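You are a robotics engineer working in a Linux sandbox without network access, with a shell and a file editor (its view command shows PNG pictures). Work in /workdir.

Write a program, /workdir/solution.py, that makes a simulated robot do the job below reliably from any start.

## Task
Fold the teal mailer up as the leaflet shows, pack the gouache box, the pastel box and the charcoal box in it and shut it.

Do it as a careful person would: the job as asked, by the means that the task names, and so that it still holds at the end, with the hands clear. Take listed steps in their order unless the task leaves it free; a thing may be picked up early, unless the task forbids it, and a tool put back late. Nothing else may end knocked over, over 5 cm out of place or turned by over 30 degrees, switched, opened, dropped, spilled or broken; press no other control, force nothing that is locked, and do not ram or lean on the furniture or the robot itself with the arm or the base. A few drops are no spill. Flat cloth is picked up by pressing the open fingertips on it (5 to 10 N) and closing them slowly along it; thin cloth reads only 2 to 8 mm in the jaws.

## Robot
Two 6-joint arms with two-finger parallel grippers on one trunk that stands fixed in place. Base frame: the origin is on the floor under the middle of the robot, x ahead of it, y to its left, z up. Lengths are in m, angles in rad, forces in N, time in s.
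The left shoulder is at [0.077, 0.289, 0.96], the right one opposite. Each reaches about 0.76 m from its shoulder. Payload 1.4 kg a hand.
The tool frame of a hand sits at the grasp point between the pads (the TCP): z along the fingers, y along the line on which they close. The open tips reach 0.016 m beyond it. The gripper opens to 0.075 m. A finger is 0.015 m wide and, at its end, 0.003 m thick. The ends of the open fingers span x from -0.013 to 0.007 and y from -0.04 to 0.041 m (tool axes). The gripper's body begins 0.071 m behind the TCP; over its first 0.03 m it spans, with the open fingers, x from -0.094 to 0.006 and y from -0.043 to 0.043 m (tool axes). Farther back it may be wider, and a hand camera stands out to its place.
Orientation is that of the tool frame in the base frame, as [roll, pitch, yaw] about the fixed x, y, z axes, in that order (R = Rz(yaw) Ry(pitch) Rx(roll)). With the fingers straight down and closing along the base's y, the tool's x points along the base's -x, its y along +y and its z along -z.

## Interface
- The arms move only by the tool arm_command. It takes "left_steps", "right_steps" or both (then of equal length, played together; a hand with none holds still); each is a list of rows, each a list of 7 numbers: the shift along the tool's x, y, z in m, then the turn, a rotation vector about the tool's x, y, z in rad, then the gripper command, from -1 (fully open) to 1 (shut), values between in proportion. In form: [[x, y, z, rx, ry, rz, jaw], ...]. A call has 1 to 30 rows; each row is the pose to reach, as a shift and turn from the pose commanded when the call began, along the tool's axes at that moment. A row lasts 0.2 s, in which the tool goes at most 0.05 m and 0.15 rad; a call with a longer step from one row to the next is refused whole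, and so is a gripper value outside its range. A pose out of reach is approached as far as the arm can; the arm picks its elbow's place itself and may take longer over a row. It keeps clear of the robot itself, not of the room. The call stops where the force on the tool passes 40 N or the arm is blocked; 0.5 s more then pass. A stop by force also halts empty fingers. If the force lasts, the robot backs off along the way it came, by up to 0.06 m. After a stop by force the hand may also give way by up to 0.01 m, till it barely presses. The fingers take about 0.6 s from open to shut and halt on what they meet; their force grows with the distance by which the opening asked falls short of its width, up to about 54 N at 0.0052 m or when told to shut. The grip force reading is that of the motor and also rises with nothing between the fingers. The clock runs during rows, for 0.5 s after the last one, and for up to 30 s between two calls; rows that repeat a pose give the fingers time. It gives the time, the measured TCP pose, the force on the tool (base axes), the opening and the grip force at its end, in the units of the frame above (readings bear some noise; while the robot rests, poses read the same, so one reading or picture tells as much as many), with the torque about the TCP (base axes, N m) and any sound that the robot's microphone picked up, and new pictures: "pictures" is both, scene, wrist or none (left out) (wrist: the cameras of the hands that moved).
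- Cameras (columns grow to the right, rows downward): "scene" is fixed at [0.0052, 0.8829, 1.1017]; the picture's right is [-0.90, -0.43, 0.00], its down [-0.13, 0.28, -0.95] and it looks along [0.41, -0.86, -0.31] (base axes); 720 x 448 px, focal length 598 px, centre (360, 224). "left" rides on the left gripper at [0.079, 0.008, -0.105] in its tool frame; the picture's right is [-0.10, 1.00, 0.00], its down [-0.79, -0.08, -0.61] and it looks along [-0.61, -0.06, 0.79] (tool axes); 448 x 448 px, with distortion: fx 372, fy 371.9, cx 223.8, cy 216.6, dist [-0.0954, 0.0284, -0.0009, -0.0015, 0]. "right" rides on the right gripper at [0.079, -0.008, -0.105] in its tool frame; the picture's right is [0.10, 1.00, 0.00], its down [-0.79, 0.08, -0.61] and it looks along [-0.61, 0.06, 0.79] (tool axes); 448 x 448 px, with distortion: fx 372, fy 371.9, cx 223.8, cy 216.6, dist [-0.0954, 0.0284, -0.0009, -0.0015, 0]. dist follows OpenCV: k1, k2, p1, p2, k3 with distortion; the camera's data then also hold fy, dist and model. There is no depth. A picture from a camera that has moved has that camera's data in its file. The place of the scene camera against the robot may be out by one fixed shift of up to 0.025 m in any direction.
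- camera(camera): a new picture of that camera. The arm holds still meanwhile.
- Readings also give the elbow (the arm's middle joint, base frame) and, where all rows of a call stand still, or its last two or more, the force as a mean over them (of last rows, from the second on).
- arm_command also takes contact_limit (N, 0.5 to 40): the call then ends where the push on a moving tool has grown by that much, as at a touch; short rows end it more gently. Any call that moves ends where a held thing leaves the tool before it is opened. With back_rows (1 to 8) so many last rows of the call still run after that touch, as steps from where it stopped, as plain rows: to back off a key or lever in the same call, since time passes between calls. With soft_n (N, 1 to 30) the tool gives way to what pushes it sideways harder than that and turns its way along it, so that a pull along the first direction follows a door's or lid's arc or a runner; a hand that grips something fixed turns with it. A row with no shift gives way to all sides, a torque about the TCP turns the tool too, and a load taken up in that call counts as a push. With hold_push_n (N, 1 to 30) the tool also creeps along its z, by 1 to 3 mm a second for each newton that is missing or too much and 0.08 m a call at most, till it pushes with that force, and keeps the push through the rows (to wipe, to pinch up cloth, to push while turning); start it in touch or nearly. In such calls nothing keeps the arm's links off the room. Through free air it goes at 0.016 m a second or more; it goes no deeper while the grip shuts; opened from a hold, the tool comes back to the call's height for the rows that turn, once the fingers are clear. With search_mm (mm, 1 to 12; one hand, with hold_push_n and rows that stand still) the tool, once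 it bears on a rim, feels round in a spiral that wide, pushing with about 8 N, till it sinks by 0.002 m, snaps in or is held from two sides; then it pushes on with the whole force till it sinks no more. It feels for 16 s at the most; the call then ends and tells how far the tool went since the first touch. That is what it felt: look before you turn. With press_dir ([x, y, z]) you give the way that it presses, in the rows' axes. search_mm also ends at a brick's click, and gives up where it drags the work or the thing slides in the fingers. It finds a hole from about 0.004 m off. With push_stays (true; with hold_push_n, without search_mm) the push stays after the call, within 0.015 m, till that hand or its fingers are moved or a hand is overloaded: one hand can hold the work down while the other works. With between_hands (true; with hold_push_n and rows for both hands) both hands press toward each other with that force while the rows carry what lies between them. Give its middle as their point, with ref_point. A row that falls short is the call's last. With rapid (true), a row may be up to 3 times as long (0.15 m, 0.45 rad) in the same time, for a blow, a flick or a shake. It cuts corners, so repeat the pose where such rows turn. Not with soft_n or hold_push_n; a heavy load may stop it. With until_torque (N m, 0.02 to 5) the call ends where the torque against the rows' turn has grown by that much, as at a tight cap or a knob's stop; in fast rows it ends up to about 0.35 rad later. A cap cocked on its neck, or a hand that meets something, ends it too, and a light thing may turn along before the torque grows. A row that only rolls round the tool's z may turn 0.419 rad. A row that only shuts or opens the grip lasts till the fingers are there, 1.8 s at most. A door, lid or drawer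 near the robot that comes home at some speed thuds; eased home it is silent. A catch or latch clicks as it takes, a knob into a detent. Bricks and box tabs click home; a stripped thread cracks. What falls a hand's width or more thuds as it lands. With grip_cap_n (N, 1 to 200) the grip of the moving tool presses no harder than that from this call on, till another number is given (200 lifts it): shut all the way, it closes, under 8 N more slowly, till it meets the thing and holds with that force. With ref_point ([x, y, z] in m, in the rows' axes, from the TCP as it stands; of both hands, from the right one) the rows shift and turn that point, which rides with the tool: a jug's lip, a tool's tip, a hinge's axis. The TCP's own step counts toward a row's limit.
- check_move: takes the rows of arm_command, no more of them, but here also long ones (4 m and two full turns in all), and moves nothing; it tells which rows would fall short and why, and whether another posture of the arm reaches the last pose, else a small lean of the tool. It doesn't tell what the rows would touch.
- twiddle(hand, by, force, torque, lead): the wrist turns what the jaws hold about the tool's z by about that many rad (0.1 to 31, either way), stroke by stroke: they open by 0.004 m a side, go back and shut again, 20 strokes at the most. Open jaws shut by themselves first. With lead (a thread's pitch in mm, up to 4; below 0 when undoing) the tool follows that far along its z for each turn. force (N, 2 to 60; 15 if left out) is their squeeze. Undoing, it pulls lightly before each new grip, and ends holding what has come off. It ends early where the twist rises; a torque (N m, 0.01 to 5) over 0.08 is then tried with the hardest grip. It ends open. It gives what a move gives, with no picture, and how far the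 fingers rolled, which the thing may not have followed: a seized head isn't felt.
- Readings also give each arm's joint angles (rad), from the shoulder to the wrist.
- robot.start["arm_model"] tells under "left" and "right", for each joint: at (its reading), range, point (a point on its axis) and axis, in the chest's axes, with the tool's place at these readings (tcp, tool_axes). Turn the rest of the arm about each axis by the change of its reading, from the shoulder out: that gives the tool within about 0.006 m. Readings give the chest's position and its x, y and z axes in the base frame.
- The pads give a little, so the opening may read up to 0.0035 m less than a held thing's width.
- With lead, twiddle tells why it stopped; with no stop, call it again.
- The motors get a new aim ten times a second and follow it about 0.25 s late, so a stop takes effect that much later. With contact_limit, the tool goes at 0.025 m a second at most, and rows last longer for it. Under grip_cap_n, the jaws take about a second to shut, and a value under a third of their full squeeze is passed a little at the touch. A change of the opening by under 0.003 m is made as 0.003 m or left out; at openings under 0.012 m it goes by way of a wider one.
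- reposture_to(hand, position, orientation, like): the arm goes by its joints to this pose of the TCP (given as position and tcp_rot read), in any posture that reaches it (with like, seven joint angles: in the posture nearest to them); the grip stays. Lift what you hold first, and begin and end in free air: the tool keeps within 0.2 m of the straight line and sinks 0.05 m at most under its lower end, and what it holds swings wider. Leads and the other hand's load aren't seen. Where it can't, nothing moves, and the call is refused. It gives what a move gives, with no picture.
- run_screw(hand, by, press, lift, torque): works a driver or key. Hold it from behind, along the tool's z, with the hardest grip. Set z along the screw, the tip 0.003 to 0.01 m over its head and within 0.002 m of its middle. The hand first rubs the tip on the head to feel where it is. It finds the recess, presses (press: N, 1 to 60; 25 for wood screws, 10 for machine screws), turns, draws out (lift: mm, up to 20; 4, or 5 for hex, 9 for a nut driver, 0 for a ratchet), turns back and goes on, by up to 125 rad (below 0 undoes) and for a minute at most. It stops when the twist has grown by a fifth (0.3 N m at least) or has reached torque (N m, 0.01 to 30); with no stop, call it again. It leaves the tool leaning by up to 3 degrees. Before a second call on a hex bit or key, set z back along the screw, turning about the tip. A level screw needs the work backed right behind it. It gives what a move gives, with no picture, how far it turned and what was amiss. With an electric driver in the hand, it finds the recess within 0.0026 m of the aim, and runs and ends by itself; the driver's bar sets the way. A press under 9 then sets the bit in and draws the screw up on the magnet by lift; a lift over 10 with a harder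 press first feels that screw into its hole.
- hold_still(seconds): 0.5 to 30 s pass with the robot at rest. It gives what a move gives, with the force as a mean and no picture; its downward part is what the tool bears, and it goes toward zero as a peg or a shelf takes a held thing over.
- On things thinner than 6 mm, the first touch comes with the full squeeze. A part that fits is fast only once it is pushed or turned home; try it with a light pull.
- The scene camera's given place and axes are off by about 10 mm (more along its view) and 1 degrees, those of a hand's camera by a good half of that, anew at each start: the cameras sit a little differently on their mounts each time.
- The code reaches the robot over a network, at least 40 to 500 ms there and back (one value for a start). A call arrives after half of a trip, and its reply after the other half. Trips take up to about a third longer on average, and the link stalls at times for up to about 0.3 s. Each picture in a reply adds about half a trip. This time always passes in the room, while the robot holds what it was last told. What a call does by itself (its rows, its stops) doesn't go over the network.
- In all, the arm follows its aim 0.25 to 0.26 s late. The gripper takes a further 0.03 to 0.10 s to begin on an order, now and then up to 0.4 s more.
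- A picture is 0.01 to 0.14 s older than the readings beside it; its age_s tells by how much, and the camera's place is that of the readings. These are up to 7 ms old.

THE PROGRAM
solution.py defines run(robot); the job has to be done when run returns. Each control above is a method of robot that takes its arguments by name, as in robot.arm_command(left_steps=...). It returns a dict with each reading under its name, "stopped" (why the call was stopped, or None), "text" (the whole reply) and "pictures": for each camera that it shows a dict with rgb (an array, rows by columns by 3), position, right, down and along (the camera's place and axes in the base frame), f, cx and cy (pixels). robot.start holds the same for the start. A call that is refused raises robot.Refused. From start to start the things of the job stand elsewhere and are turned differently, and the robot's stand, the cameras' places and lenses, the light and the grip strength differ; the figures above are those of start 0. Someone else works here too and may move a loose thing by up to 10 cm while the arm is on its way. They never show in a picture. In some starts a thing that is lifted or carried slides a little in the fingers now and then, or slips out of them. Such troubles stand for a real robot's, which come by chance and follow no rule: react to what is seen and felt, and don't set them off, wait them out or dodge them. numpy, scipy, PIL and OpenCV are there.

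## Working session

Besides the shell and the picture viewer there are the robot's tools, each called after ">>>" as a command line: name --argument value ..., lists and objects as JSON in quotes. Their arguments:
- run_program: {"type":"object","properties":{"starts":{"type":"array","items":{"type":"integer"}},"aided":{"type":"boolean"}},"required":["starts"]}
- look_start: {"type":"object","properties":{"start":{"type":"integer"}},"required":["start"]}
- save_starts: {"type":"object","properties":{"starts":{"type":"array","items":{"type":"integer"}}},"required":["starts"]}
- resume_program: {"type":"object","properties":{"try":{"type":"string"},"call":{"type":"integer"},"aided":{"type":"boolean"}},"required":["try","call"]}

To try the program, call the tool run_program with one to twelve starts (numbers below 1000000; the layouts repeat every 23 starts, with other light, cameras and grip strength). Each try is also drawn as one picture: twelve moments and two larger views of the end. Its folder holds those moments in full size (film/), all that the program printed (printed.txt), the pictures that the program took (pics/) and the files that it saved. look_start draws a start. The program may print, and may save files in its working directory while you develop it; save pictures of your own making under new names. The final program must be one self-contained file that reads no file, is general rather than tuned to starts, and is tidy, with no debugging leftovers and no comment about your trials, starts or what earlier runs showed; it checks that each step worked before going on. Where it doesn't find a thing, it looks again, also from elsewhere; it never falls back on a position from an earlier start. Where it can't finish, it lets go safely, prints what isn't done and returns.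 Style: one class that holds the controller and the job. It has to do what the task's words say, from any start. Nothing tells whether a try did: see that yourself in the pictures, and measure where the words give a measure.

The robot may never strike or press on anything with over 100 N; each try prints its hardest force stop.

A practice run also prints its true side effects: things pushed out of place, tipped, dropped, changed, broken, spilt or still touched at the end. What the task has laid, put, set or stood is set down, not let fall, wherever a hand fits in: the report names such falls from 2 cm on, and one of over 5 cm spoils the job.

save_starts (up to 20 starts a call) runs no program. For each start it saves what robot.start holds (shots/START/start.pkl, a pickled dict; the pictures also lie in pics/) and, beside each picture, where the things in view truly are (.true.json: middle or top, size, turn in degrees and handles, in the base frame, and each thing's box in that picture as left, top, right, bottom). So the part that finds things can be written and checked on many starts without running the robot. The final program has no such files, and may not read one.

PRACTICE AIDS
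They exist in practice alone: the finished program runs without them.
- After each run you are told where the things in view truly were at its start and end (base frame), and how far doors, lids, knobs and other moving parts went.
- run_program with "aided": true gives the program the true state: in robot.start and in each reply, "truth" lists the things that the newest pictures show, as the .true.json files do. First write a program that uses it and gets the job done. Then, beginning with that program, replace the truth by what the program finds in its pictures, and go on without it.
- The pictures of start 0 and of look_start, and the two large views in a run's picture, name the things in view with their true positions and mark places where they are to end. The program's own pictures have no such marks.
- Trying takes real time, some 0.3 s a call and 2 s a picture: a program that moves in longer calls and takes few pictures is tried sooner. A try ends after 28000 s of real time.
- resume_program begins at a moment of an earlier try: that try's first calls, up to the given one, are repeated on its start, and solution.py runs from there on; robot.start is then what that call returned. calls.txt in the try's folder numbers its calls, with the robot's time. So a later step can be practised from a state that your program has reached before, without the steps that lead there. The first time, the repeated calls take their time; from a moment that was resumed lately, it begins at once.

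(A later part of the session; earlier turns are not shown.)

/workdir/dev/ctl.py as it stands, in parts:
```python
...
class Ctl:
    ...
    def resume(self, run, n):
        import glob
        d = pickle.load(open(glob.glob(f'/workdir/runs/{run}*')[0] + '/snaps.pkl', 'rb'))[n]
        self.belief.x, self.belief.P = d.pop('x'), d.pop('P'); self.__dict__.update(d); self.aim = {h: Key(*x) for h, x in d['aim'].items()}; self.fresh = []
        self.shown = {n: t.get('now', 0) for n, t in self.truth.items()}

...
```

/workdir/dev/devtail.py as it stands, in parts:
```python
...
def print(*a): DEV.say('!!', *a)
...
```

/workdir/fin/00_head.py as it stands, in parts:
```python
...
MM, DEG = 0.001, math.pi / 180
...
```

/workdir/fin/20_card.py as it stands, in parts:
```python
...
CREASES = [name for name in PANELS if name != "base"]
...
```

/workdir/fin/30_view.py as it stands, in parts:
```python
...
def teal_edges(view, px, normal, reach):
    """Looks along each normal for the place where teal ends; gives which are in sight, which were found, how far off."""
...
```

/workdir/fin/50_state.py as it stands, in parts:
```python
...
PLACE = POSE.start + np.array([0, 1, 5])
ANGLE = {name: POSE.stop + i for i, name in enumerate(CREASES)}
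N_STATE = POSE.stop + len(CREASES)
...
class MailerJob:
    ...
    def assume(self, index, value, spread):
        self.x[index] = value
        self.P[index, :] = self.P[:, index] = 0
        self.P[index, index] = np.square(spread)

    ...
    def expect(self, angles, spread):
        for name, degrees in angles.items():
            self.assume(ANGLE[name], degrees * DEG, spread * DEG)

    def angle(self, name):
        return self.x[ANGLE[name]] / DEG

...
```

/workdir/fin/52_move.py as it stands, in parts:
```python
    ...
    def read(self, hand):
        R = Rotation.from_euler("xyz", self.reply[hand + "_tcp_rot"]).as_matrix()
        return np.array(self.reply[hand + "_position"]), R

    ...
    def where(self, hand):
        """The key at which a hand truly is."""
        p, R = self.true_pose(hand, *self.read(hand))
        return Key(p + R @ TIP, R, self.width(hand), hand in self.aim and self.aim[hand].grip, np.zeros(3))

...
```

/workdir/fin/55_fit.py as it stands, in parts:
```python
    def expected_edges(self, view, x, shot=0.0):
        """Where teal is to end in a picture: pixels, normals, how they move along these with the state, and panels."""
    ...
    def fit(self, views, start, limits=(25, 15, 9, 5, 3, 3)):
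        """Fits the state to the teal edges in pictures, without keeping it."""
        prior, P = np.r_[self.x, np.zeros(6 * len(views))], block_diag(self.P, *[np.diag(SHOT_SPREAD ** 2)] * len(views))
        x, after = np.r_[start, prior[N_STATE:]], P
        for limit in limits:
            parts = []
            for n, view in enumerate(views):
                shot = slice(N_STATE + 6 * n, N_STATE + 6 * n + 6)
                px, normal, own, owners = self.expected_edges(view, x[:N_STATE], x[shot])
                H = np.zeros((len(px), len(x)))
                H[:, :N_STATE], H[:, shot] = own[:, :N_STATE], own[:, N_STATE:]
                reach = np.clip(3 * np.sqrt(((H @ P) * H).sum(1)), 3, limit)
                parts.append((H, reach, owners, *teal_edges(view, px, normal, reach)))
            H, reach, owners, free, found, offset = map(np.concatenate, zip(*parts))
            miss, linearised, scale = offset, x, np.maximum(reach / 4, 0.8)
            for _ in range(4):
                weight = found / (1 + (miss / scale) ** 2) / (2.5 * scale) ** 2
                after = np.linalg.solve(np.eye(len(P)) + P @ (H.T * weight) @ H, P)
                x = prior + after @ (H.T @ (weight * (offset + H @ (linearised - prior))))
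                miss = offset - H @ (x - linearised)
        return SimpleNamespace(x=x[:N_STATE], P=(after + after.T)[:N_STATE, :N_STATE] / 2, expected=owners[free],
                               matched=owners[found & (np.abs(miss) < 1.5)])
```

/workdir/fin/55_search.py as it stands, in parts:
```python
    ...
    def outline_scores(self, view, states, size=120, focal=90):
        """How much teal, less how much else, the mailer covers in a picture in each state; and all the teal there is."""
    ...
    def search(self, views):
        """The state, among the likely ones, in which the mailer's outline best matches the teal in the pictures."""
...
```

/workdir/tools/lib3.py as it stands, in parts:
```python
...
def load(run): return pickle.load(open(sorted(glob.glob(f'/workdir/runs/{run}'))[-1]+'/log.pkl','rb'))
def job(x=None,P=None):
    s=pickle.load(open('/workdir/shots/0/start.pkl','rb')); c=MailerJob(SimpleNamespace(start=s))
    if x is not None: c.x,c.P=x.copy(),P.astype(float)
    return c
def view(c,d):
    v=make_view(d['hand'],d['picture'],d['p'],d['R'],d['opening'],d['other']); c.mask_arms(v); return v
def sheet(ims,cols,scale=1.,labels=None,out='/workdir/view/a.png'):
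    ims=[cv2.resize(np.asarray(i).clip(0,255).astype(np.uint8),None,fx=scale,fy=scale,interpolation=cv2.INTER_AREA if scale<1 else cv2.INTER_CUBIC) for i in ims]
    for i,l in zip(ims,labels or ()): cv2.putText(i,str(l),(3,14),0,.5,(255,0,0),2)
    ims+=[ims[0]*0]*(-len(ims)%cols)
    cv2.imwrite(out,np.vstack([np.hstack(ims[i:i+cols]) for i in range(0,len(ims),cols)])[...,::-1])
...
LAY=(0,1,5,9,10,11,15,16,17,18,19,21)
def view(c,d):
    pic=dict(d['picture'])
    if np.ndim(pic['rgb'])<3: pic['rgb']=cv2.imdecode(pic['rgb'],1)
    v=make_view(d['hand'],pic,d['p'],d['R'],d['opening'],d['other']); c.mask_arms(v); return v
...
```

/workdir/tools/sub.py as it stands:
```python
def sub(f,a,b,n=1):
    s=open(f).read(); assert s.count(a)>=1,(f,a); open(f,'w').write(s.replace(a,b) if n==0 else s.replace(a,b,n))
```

>>> resume_program --try "061_start1" --call 351 --aided true

```text
start 1: the program ran to its end; ended at 1189 s after 316 calls; force stops 1, the hardest at 40 N; side effects: none; picture: runs/064_start1/film.png
truly, at the start (base frame, m): teal mailer middle [0.419, 0.068, 0.741], turned -85.0 degrees; gouache box middle [0.509, -0.245, 0.748], turned -118.0 degrees; teal mailer inside top [0.423, 0.069, 0.743], turned -85.0 degrees; pastel box middle [0.284, -0.202, 0.748], turned 100.0 degrees; charcoal box middle [0.386, -0.265, 0.748], turned -82.0 degrees; teal mailer front wall middle [0.328, 0.06, 0.741], turned to 0.0 degrees (shut 90.0, open 0.0); teal mailer right inner wall middle [0.439, -0.136, 0.741], turned to 0.0 degrees (shut 90.0, open 0.0); teal mailer right front ear middle [0.34, -0.061, 0.741], turned to -0.0 degrees (shut 90.0, open 0.0); teal mailer right wall top middle [0.435, -0.1, 0.741], turned to 0.0 degrees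 (shut 90.0, open 0.0); teal mailer left front ear middle [0.317, 0.18, 0.741], turned to -0.0 degrees (shut 90.0, open 0.0); teal mailer right outer wall middle [0.432, -0.063, 0.741], turned to -0.0 degrees (shut 90.0, open 0.0); teal mailer left outer wall middle [0.407, 0.2, 0.741], turned to -0.0 degrees (shut 90.0, open 0.0); teal mailer right back ear middle [0.522, -0.044, 0.741], turned to 0.0 degrees (shut 90.0, open 0.0); teal mailer left wall top middle [0.404, 0.236, 0.741], turned to 0.0 degrees (shut 90.0, open 0.0); teal mailer back wall middle [0.512, 0.077, 0.741], turned to -0.0 degrees (shut 90.0, open 0.0); leaflet middle [0.694, -0.328, 0.873], turned -90.0 degrees
truly, at the end (base frame, m): teal mailer middle [0.419, 0.029, 0.741], turned -102.0 degrees; gouache box middle [0.419, 0.02, 0.751], turned -102.0 degrees; teal mailer inside top [0.423, 0.028, 0.743], turned -102.0 degrees; pastel box middle [0.42, 0.03, 0.768], turned -101.0 degrees; charcoal box middle [0.42, 0.021, 0.785], turned -102.0 degrees; violet segment middle [0.309, 0.479, 0.752], turned -101.0 degrees; teal mailer left wall top middle [0.439, 0.122, 0.809], turned to 89.8 degrees (shut 90.0, open 0.0); teal mailer left front ear middle [0.406, 0.129, 0.774], turned to 89.5 degrees (shut 90.0, open 0.0); teal mailer right wall top middle [0.399, -0.064, 0.808], turned to 90.4 degrees (shut 90.0, open 0.0); green segment middle [0.379, 0.479, 0.752], turned 94.0 degrees; teal mailer left outer wall middle [0.439, 0.125, 0.775], turned to 89.6 degrees (shut 90.0, open 0.0); teal mailer left lid wing middle [0.438, 0.112, 0.781], turned to 93.8 degrees (shut 90.0, open 0.0); teal mailer left inner wall middle [0.438, 0.118, 0.776], turned to 89.6 degrees (shut 90.0, open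 0.0); teal mailer right outer wall middle [0.398, -0.067, 0.775], turned to 89.6 degrees (shut 90.0, open 0.0); teal mailer right inner wall middle [0.4, -0.06, 0.775], turned to 89.0 degrees (shut 90.0, open 0.0); teal mailer right lid wing middle [0.402, -0.055, 0.781], turned to 92.6 degrees (shut 90.0, open 0.0)
truly, parts that move: teal mailer front wall turns from 90 (shut) to 0 (open) degrees: 0 at the start, 0 to 91.1 on the way, 89.3 at the end; teal mailer right inner wall turns from 90 (shut) to 0 (open) degrees: 0 at the start, 0 to 110.6 on the way, 89 at the end; teal mailer right front ear turns from 90 (shut) to 0 (open) degrees: -0 at the start, -0 to 90 on the way, 89.5 at the end; teal mailer right wall top turns from 90 (shut) to 0 (open) degrees: 0 at the start, 0 to 98.2 on the way, 90.4 at the end; teal mailer left front ear turns from 90 (shut) to 0 (open) degrees: -0 at the start, -0 to 90 on the way, 89.5 at the end; teal mailer right outer wall turns from 90 (shut) to 0 (open) degrees: -0 at the start, -0 to 90.4 on the way, 89.6 at the end; teal mailer left outer wall turns from 90 (shut) to 0 (open) degrees: -0 at the start, -0 to 90.4 on the way, 89.6 at the end; teal mailer right back ear turns from 90 (shut) to 0 (open) degrees: 0 at the start, 0 to 90 on the way, 89.5 at the end
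```

```bash
cd /workdir && tail -n +16 runs/064_start1/log.txt | cut -c1-200
```

```text
       #382 r:86,-2,33 lag 5,-3,-3 w35.7 | -2,2,0 t0 ri=50
       #384 r:80,-2,22 lag 4,-3,-0 w36.1 | -2,2,0 t0 ri=52
       #386 r:79,-3,16 lag 4,-2,-3 w36.1 | -2,2,0 t0 ri=55
  wipe_down right
       #388 r:89,-2,18 lag 4,-3,-3 w15.4 | -2,2,0 t0 lbe=92 rt=72 ri=101
       #390 r:92,-3,18 lag 2,-2,-3 w8.5 | -3,1,0 t0 rt=70 ri=111
       #392 r:93,-4,15 lag 2,-1,-8 w9.2 | -3,1,0 t0
       #394 r:91,-4,16 lag 2,-1,-6 w16.1 | -3,1,0 t0 rt=72 ri=107
       #396 r:94,-6,21 lag -1,1,4 w16.1 | -3,1,0 t0
       #398 r:93,-5,23 lag 2,0,2 w9.2 | -3,1,0 t0
       #400 r:93,-6,10 lag 1,1,-3 w9.2 | -2,2,0 t0 rt=77 ri=104
       #402 r:94,-7,9 lag -1,2,1 w16.3 | -2,2,0 t0 ri=102
       #404 r:95,-8,97 lag -0,3,3 w30.4 | -2,2,0 t0
       #406 l:-96,24,30 lag 1,-1,3 w2.1 | -2,2,0 t0
   look 0 r2 @469,80,-105 err -0,-1,-0 ri=101(76)
  press_side right
       #414 r:74,8,97 lag 8,-13,-21 w0.0 | 0,0,0 t0 L=-21 rw=-6
   heard click, click 416
       #416 r:87,-3,61 lag -5,-2,9 w0.0 | 0,0,0 t0 rt=92 ri=88 rw=-8
       #418 r:82,-6,97 lag -0,1,3 w0.0 | 0,0,0 t0 L=-18 rw=-2
   look 1 r2 @470,82,-105 err 0,1,-0
#424
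  take_hold left side wall
  carry right 12
   look 2 l2 @416,34,-95 err 1,-3,-1 tilt1 lbe=84
  fold_side left
   stop 443 row 4 (left hand): the force on the tool passed its limit at 40 N (the readings are from a
!! left side wall: the left hand was stopped: stopped in row 4 (left hand): the force on the tool passed its limit at 40 N (the readings are from after the stop); the commanded pose is now the measure
   look 3 r2 @418,35,-96 err -1,1,-0
#454
  take_hold left side wall
  fold_side left
  wipe_down left
   stop 478 row 2 (left hand): the held thing left the tool
   heard click, click 482
   look 4 l2 @421,31,-96 err 1,-2,-1 tilt1 lo=90 lt=80(88) li=99(88) lbe=90
  press_side left
   look 5 l2 @420,32,-96 err -0,-1,-1 lt=90 li=89
#500
   look 6 r2 @421,34,-96 err 1,1,-1
   gouache #14 s0.81 err -3,-0,-1
  move_box gouache
   gouache #15 s0.79 err -1,-2,-1
#526
   pastel #16 s0.73 err -4,-1,-1
  move_box pastel
   pastel #17 s0.76 err -3,-1,-1
#543
   charcoal #18 s0.36 
   charcoal #19 s0.37 
   charcoal #20 s0.77 err -2,1,-1
  move_box charcoal
   charcoal #21 s0.76 err -3,-2,-1
#567
  fold_wing left
  take_hold left front rim
   look 7 l2 @420,32,-96 err 0,-1,-0 B=89 lw=94
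#588
  fold_wing right
  take_hold right front rim
   look 8 r2 @421,35,-96 err -1,2,-0 rw=93
#612
  fold_tuck 
  take_hold right front rim
   look 9 r2 @422,33,-96 err -0,1,-0 L=2 T=59
#630
  shut 
  take_hold right front rim
  carry left 2
   look 10 r2 @412,27,-103 err 0,1,-1
   look 11 r2 @411,27,-103 err -1,1,-1
   look 12 r2 @411,27,-103 err -0,1,-0 L=91(82) T=88
END F=89 B=91 L=91 T=88 lo=90 lt=90 li=90 lfe=90 lbe=90 lw=94 ro=90 rt=90 ri=89 rfe=90 rbe=90 rw=93
calls 667 robot time 1189.2 real 388 done: ['lid']
```

View /workdir/runs/064_start1/film.png

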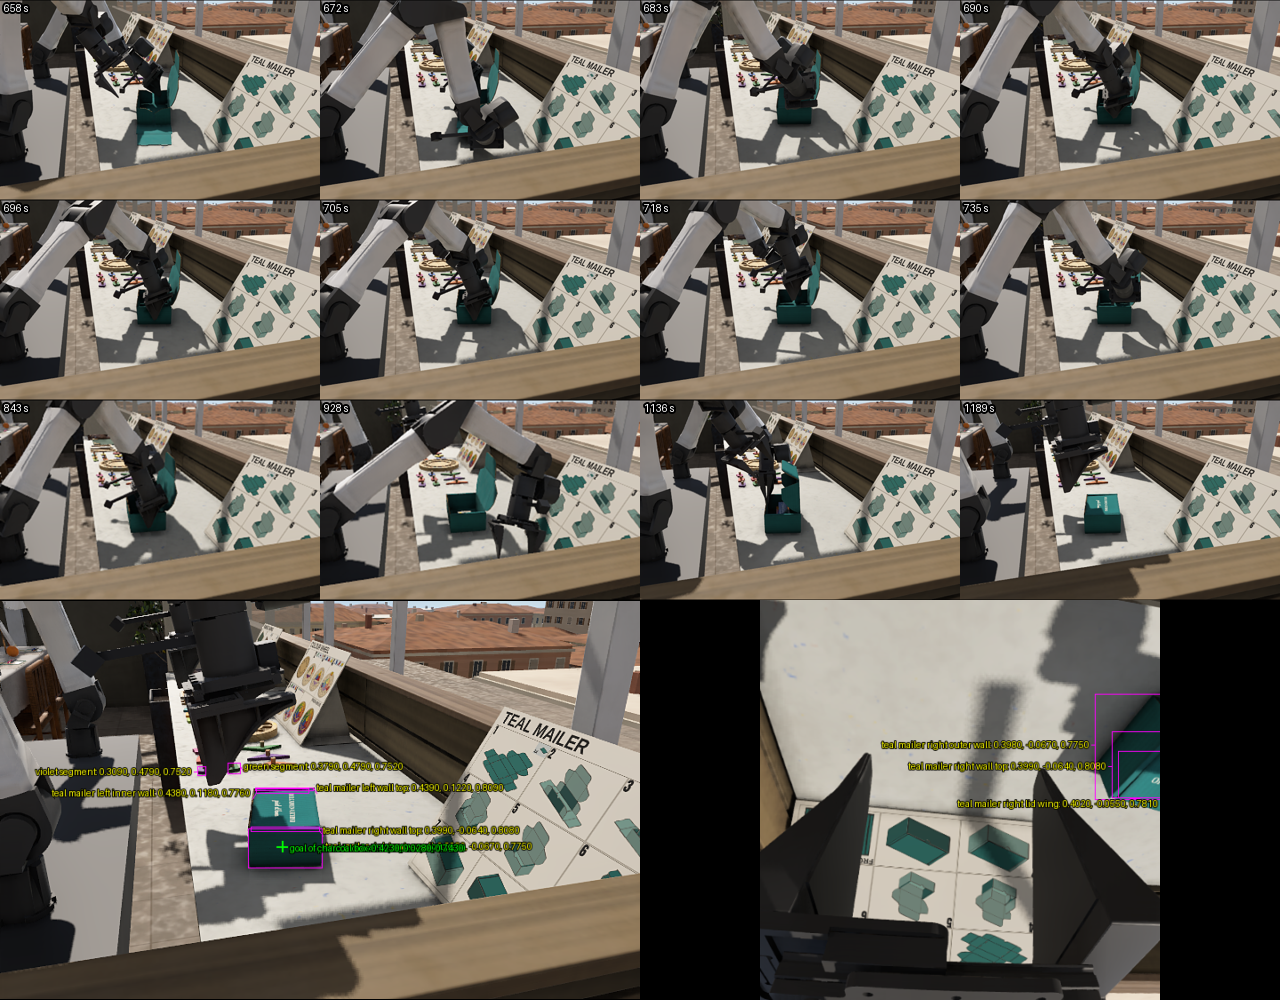

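```bash
cd /workdir
cp -r fin fin_bak7; cat > tools/q2.py <<'E'
exec(open('/workdir/tools/lib3.py').read())
for n in LAY:
    L=load(f'056_start{n}'); last={}
    for i,v in enumerate(L['views']):
        for name,t in v['truth'].items():
            if name.endswith('box') or name=='teal mailer':
                c=np.array([*t['centre'][:2],t['yaw']/1000])
                if name in last and np.linalg.norm(c-last[name])>.004: print(n,i,v['hand'],name,last[name],c, 'tcp',v['p'], 'prev', L['views'][i-1]['p'])
                last[name]=c
E
python3 tools/q2.py
```

```text
(no output)
```

```bash
cd /workdir && cat > tools/lk.py <<'E'
exec(open('/workdir/tools/lib3.py').read())
def truex(c,e):
    x=e['x'].copy()
    for n,a in e['angles'].items(): x[ANGLE[n]]=a*DEG
    return x
def overlay(c,v,x,x2=None):
    im=v.rgb.clip(0,255).astype(np.uint8).copy(); im=(255*(im/255)**.75).astype(np.uint8)
    px,normal,H,own=c.expected_edges(v,x)
    free,found,off=teal_edges(v,px,normal,np.full(len(px),3.))
    for p,f,g in zip(px,free,found): cv2.circle(im,tuple(np.round(p).astype(int)),1,(255,255,0) if g else (255,0,0) if f else (90,90,255),-1)
    return im
if __name__=='__main__':
    ims=[];labels=[]
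    for a in sys.argv[1:]:
        run,k=a.split(':'); L=load(run+'*'); e=L['looks'][int(k)]; c=job(e['x0'],e['P0'])
        for i in e['views']: ims.append(overlay(c,view(c,L['views'][i]),e['x'])); labels.append(f'{a} {i}')
    sheet(ims,min(4,len(ims)),.8,labels)
E
python3 tools/lk.py 057:7 057:11 061:1 061:3
```

```text
(no output)
```

View /workdir/view/a.png

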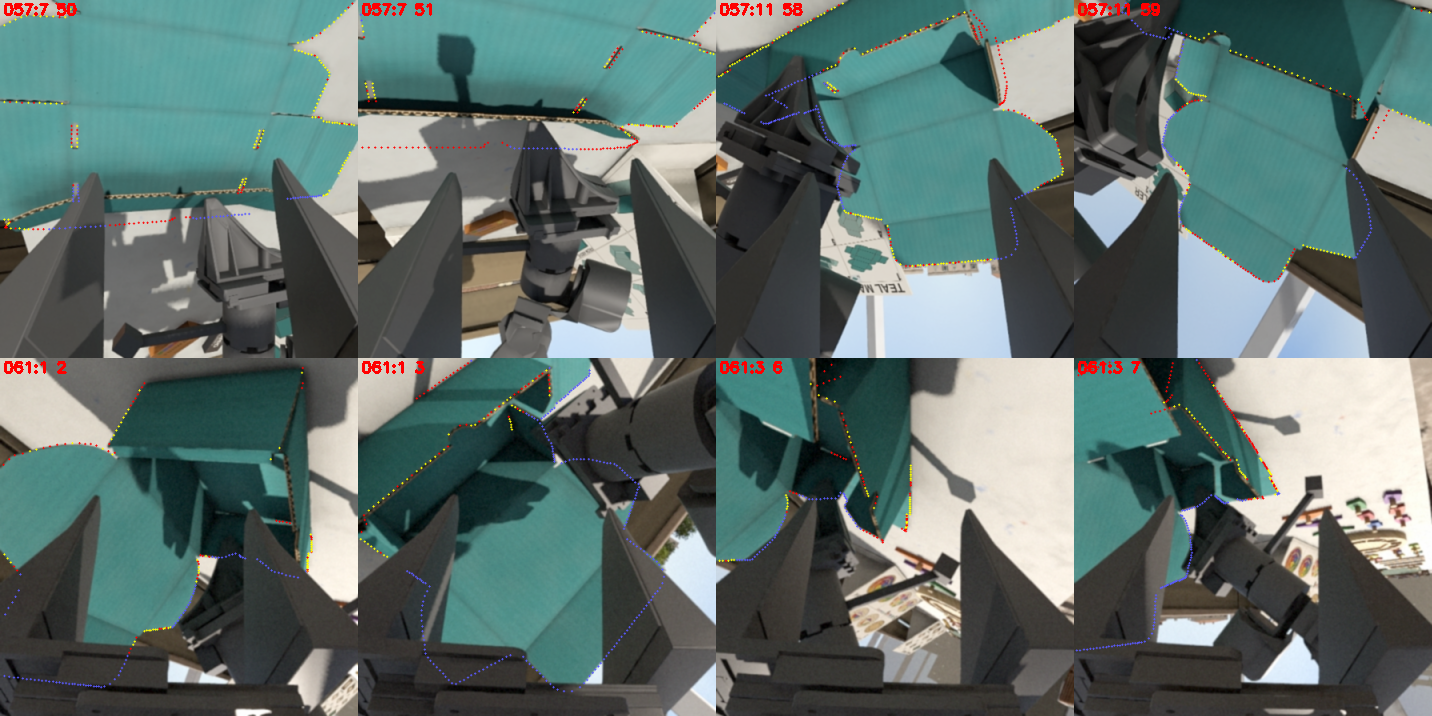

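```bash
cd /workdir && cat > tools/lk2.py <<'E'
__name__='x'; exec(open('/workdir/tools/lk.py').read())
from collections import Counter
tot=Counter();ok=Counter()
for run in sys.argv[1:]:
  L=load(run+'*')
  for k,e in enumerate(L['looks']):
    c=job(e['x0'],e['P0']); V=[view(c,L['views'][i]) for i in e['views']]
    for n,a in e['angles'].items(): c.expect({n:a},1.5 if n not in e['stale'] else 5)
    c.assume(PLACE,e['place'],(.003,.003,.02)); t=time.time()
    f=c.fit(V,c.x,(9,5,3,3)); E,M=Counter(f.expected),Counter(f.matched); tot+=E; ok+=M
    print(run,k,e['step'][:14],len(f.matched),len(f.expected),' '.join(f'{n}:{M[n]}/{E[n]}' for n in E if E[n]>=6 and M[n]<.45*E[n]))
print({str(n):round(ok[n]/tot[n],2) for n in tot}, time.time()-t)
E
python3 tools/lk2.py 057 061 064
```

```text
057 0 push left 0 242 300 
057 1 push left -70 154 181 
057 2 push left -70 204 255 
057 3 push left 0 177 220 
057 4 push left 0 118 159 right wing:5/15
057 5 pinch_up front 336 466 
057 6 pinch_up tuck 258 334 
057 7 raise_walls  216 265 
057 8 raise_walls  281 400 
057 9 carry left 12 192 347 right wing:12/34 front:15/42 tuck:8/27 left front ear:6/17
057 10 carry left 12 326 526 base:14/46
057 11 take_hold left 239 333 
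057 12 take_hold righ 272 487 base:10/32 front:44/98 left front ear:6/19 right wing:15/39
057 13 take_hold righ 344 567 base:7/30 front:55/127 left front ear:6/14
057 14 take_hold righ 314 476 base:25/57 left back ear:10/28
057 15 take_hold righ 371 579 base:2/24 front:11/31
057 16 take_hold righ 283 462 base:16/42
057 17 take_hold righ 259 403 base:13/41 right front ear:13/29 right back ear:13/29
061 0 lean_lid  244 360 
061 1 fold_side righ 113 198 base:2/11 right top:5/12 left front ear:0/6
061 2 lock_side righ 232 411 base:5/21 right top:4/40 right front ear:3/12
061 3 fold_side righ 132 230 left front ear:1/9 right inner:10/23
061 4 fold_side righ 161 290 base:1/8 right inner:17/44 right front ear:3/7
061 5 fold_side righ 203 367 base:1/8
061 6 fold_side righ 110 198 front:44/99 left front ear:2/9
064 0 wipe_down righ 142 278 tuck:8/48 left inner:6/15 left front ear:3/8 right top:1/12
064 1 press_side rig 232 409 base:3/7 tuck:11/27 left outer:3/15
064 2 carry right 12 265 360 
064 3 fold_side left 240 409 base:9/27 left front ear:10/23 left back ear:11/29
064 4 wipe_down left 149 219 right wing:3/8
064 5 press_side lef 171 266 right top:0/6 right front ear:0/15
064 6 press_side lef 165 320 left inner:0/29 left outer:1/6 left front ear:0/15
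064 7 take_hold left 297 425 right top:4/31
064 8 take_hold righ 204 374 left inner:4/23
064 9 take_hold righ 200 384 left top:9/24 left inner:0/27 left wing:17/45
064 10 carry left 2 138 285 left wing:7/30 right wing:13/31 tuck:25/66
064 11 carry left 2 178 333 left front ear:0/7 left wing:3/29 front:17/46 left inner:0/19
064 12 carry left 2 169 265 left inner:0/7
{'base': 0.55, 'front': 0.6, 'tuck': 0.62, 'left outer': 0.75, 'left back ear': 0.64, 'left wing': 0.66, 'right outer': 0.69, 'right top': 0.45, 'right inner': 0.73, 'right front ear': 0.71, 'right back ear': 0.62, 'right wing': 0.63, 'left top': 0.66, 'left inner': 0.62, 'left front ear': 0.49, 'lid': 0.53} 0.0535123348236084
```

```bash
cd /workdir && python3 - <<'E'
exec(open('tools/sub.py').read())
sub('fin/55_fit.py','''        x, after = np.r_[start, prior[N_STATE:]], P
''','''        x, after = np.r_[start, prior[N_STATE:]], P
        prior[self.loose()] = start[self.loose()]
''')
sub('fin/50_state.py','''    def angle(self, name):''','''    def loose(self):
        """Where in the state the creases are whose angles are hardly known."""
        return [n for n in ANGLE.values() if self.P[n, n] > (6 * DEG) ** 2]

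    def angle(self, name):''')
open('fin/55_search.py','a').write('''
    def agreement(self, view, x):
        """How much the edges in a picture speak for a state."""
        px, normal, _, _ = self.expected_edges(view, x)
        free, found, _ = teal_edges(view, px, normal, np.full(len(px), 3.0))
        return found.sum() - 0.33 * free.sum()

    def make_out(self, views):
        """The state that best explains some pictures: first by the outline, then crease by crease, then by all edges."""
        x = self.fit(views, self.search(views)).x
        for n in self.loose() * (2 if len(self.loose()) > 1 else 1):
            spread = math.sqrt(self.P[n, n])
            angles = np.r_[x[n], self.x[n] + np.arange(-min(3 * spread, 1.4), min(3 * spread, 1.4), 3 * DEG)]
            trials = np.where(np.arange(N_STATE) == n, angles[:, None], x)
            scores = sum(self.outline_scores(view, trials)[0] for view in views) / 12 - ((angles - self.x[n]) / spread) ** 2 / 2
            x = max((score + sum(self.agreement(view, trial) for view in views), k, trial)
                    for k, (score, trial) in enumerate(zip(scores, trials)) if score > scores.max() - 15)[2]
        return self.fit(views, x, (7, 4, 3, 3))
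''')
E
cat > tools/lk3.py <<'E'
__name__='x'; exec(open('/workdir/tools/lk.py').read())
SHORT = {n: ''.join(w[0] for w in n.split()) if ' ' in n else n[0].upper() for n in CREASES}
for a in sys.argv[1:]:
  run,_,ks=a.partition(':'); L=load(run if '_' in run else run+'*')
  for k,e in enumerate(L['looks']):
    if ks and str(k) not in ks.split(','): continue
    c=job(e['x0'],e['P0']); V=[view(c,L['views'][i]) for i in e['views']]; t=time.time()
    if not c.loose() and not ks: continue
    f=c.make_out(V); d=(f.x[PLACE]-e['place'])/(MM,MM,DEG)
    print(run,k,e['step'][:10],f'{len(f.matched)}/{len(f.expected)} {time.time()-t:.0f}s',d.round().astype(int),' '.join(f'{SHORT[n]}:{c.angle(n):.0f}>{f.x[i]/DEG:.0f}~{f.P[i,i]**.5/DEG:.0f}={e["angles"].get(n,0):.0f}' for n,i in ANGLE.items() if i in c.loose() or abs(f.x[i]/DEG-e['angles'].get(n,0))>5))
E
python3 tools/lk3.py 057 061 064
```

```text
057 4 push left  125/160 0s [ 0  0 -1] F:0>0~1=0
057 5 pinch_up f 332/467 0s [-1  1  0] T:0>-0~1=0
057 6 pinch_up t 262/333 1s [-1 -1 -1] F:11>13~2=11
057 7 raise_wall 201/287 1s [-1  0  0] F:120>143~0=143 B:-0>1~1=0 L:-0>-1~4=-0 T:12>12~8=12 lfe:0>0~1=-15 rfe:0>0~1=-15
057 9 carry left 189/342 2s [-1  0  0] B:77>75~1=75 rfe:-15>-6~25=-11 rbe:-4>-4~2=-4
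057 10 carry left 286/490 2s [0 0 0] B:75>60~1=61 lfe:-11>-10~2=-10 lbe:-4>-4~1=-4 rfe:75>75~2=86 rbe:75>75~2=83
057 12 take_hold  288/488 0s [-2  0  0] F:90>89~0=88
057 13 take_hold  333/565 0s [-2  1  0] F:90>89~0=88
057 14 take_hold  314/475 0s [-2  1  0] F:90>89~1=88
057 15 take_hold  357/581 0s [-1 -1  0] F:90>89~1=88
057 16 take_hold  277/462 0s [-2  1  0] F:90>89~1=88
061 0 lean_lid  234/373 2s [-1 -1  0] lbe:84>84~1=90 ro:0>1~2=0 rt:-0>-1~12=-0 ri:-0>-1~12=-0
061 2 lock_side  220/432 2s [-1 -1  0] ro:90>50~1=50 rt:70>41~12=49 ri:108>75~12=64
061 3 fold_side  118/229 2s [-1  0  0] ro:80>83~20=47 rt:80>98~20=50 ri:80>97~20=63 rfe:90>90~3=85
061 4 fold_side  168/293 2s [-1 -1  0] ro:80>45~1=45 rt:80>64~6=49 ri:80>48~6=63
061 5 fold_side  221/381 2s [ 0 -1  0] ro:80>47~1=48 rt:80>62~5=49 ri:80>52~5=64
064 6 press_side 166/322 1s [ 1  1 -1] L:-17>-16~1=-17 lw:-2>-1~1=-2
064 7 take_hold  271/436 1s [ 0 -2  0] L:-17>-18~1=-17 lw:75>75~2=94 rw:-1>-2~1=-1
064 8 take_hold  173/367 1s [-1  2  0] L:-17>-17~1=-17 T:13>11~3=13 rw:75>75~1=93
064 11 carry left 167/333 1s [-1  1  0] L:2>1~1=0 T:59>59~1=59
```

```bash
cd /workdir && ls && wc -l fin/*.py
```

```text
__pycache__
ck
dev
fin
fin_bak6
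fin_bak7
go
mk
mk2
pics
runs
shots
solution.py
src
start0
tools
view
    78 fin/00_head.py
   171 fin/10_arm.py
   134 fin/20_card.py
   122 fin/30_view.py
    74 fin/32_things.py
   228 fin/40_keys.py
    62 fin/42_push.py
    82 fin/50_state.py
   180 fin/52_move.py
    64 fin/54_see.py
    63 fin/55_fit.py
    60 fin/55_search.py
    69 fin/56_survey.py
    94 fin/57_room.py
    43 fin/58_look.py
    50 fin/60_plan.py
    73 fin/62_shift.py
   226 fin/64_boxes.py
   226 fin/70_fold.py
   106 fin/80_job.py
  2205 total
```

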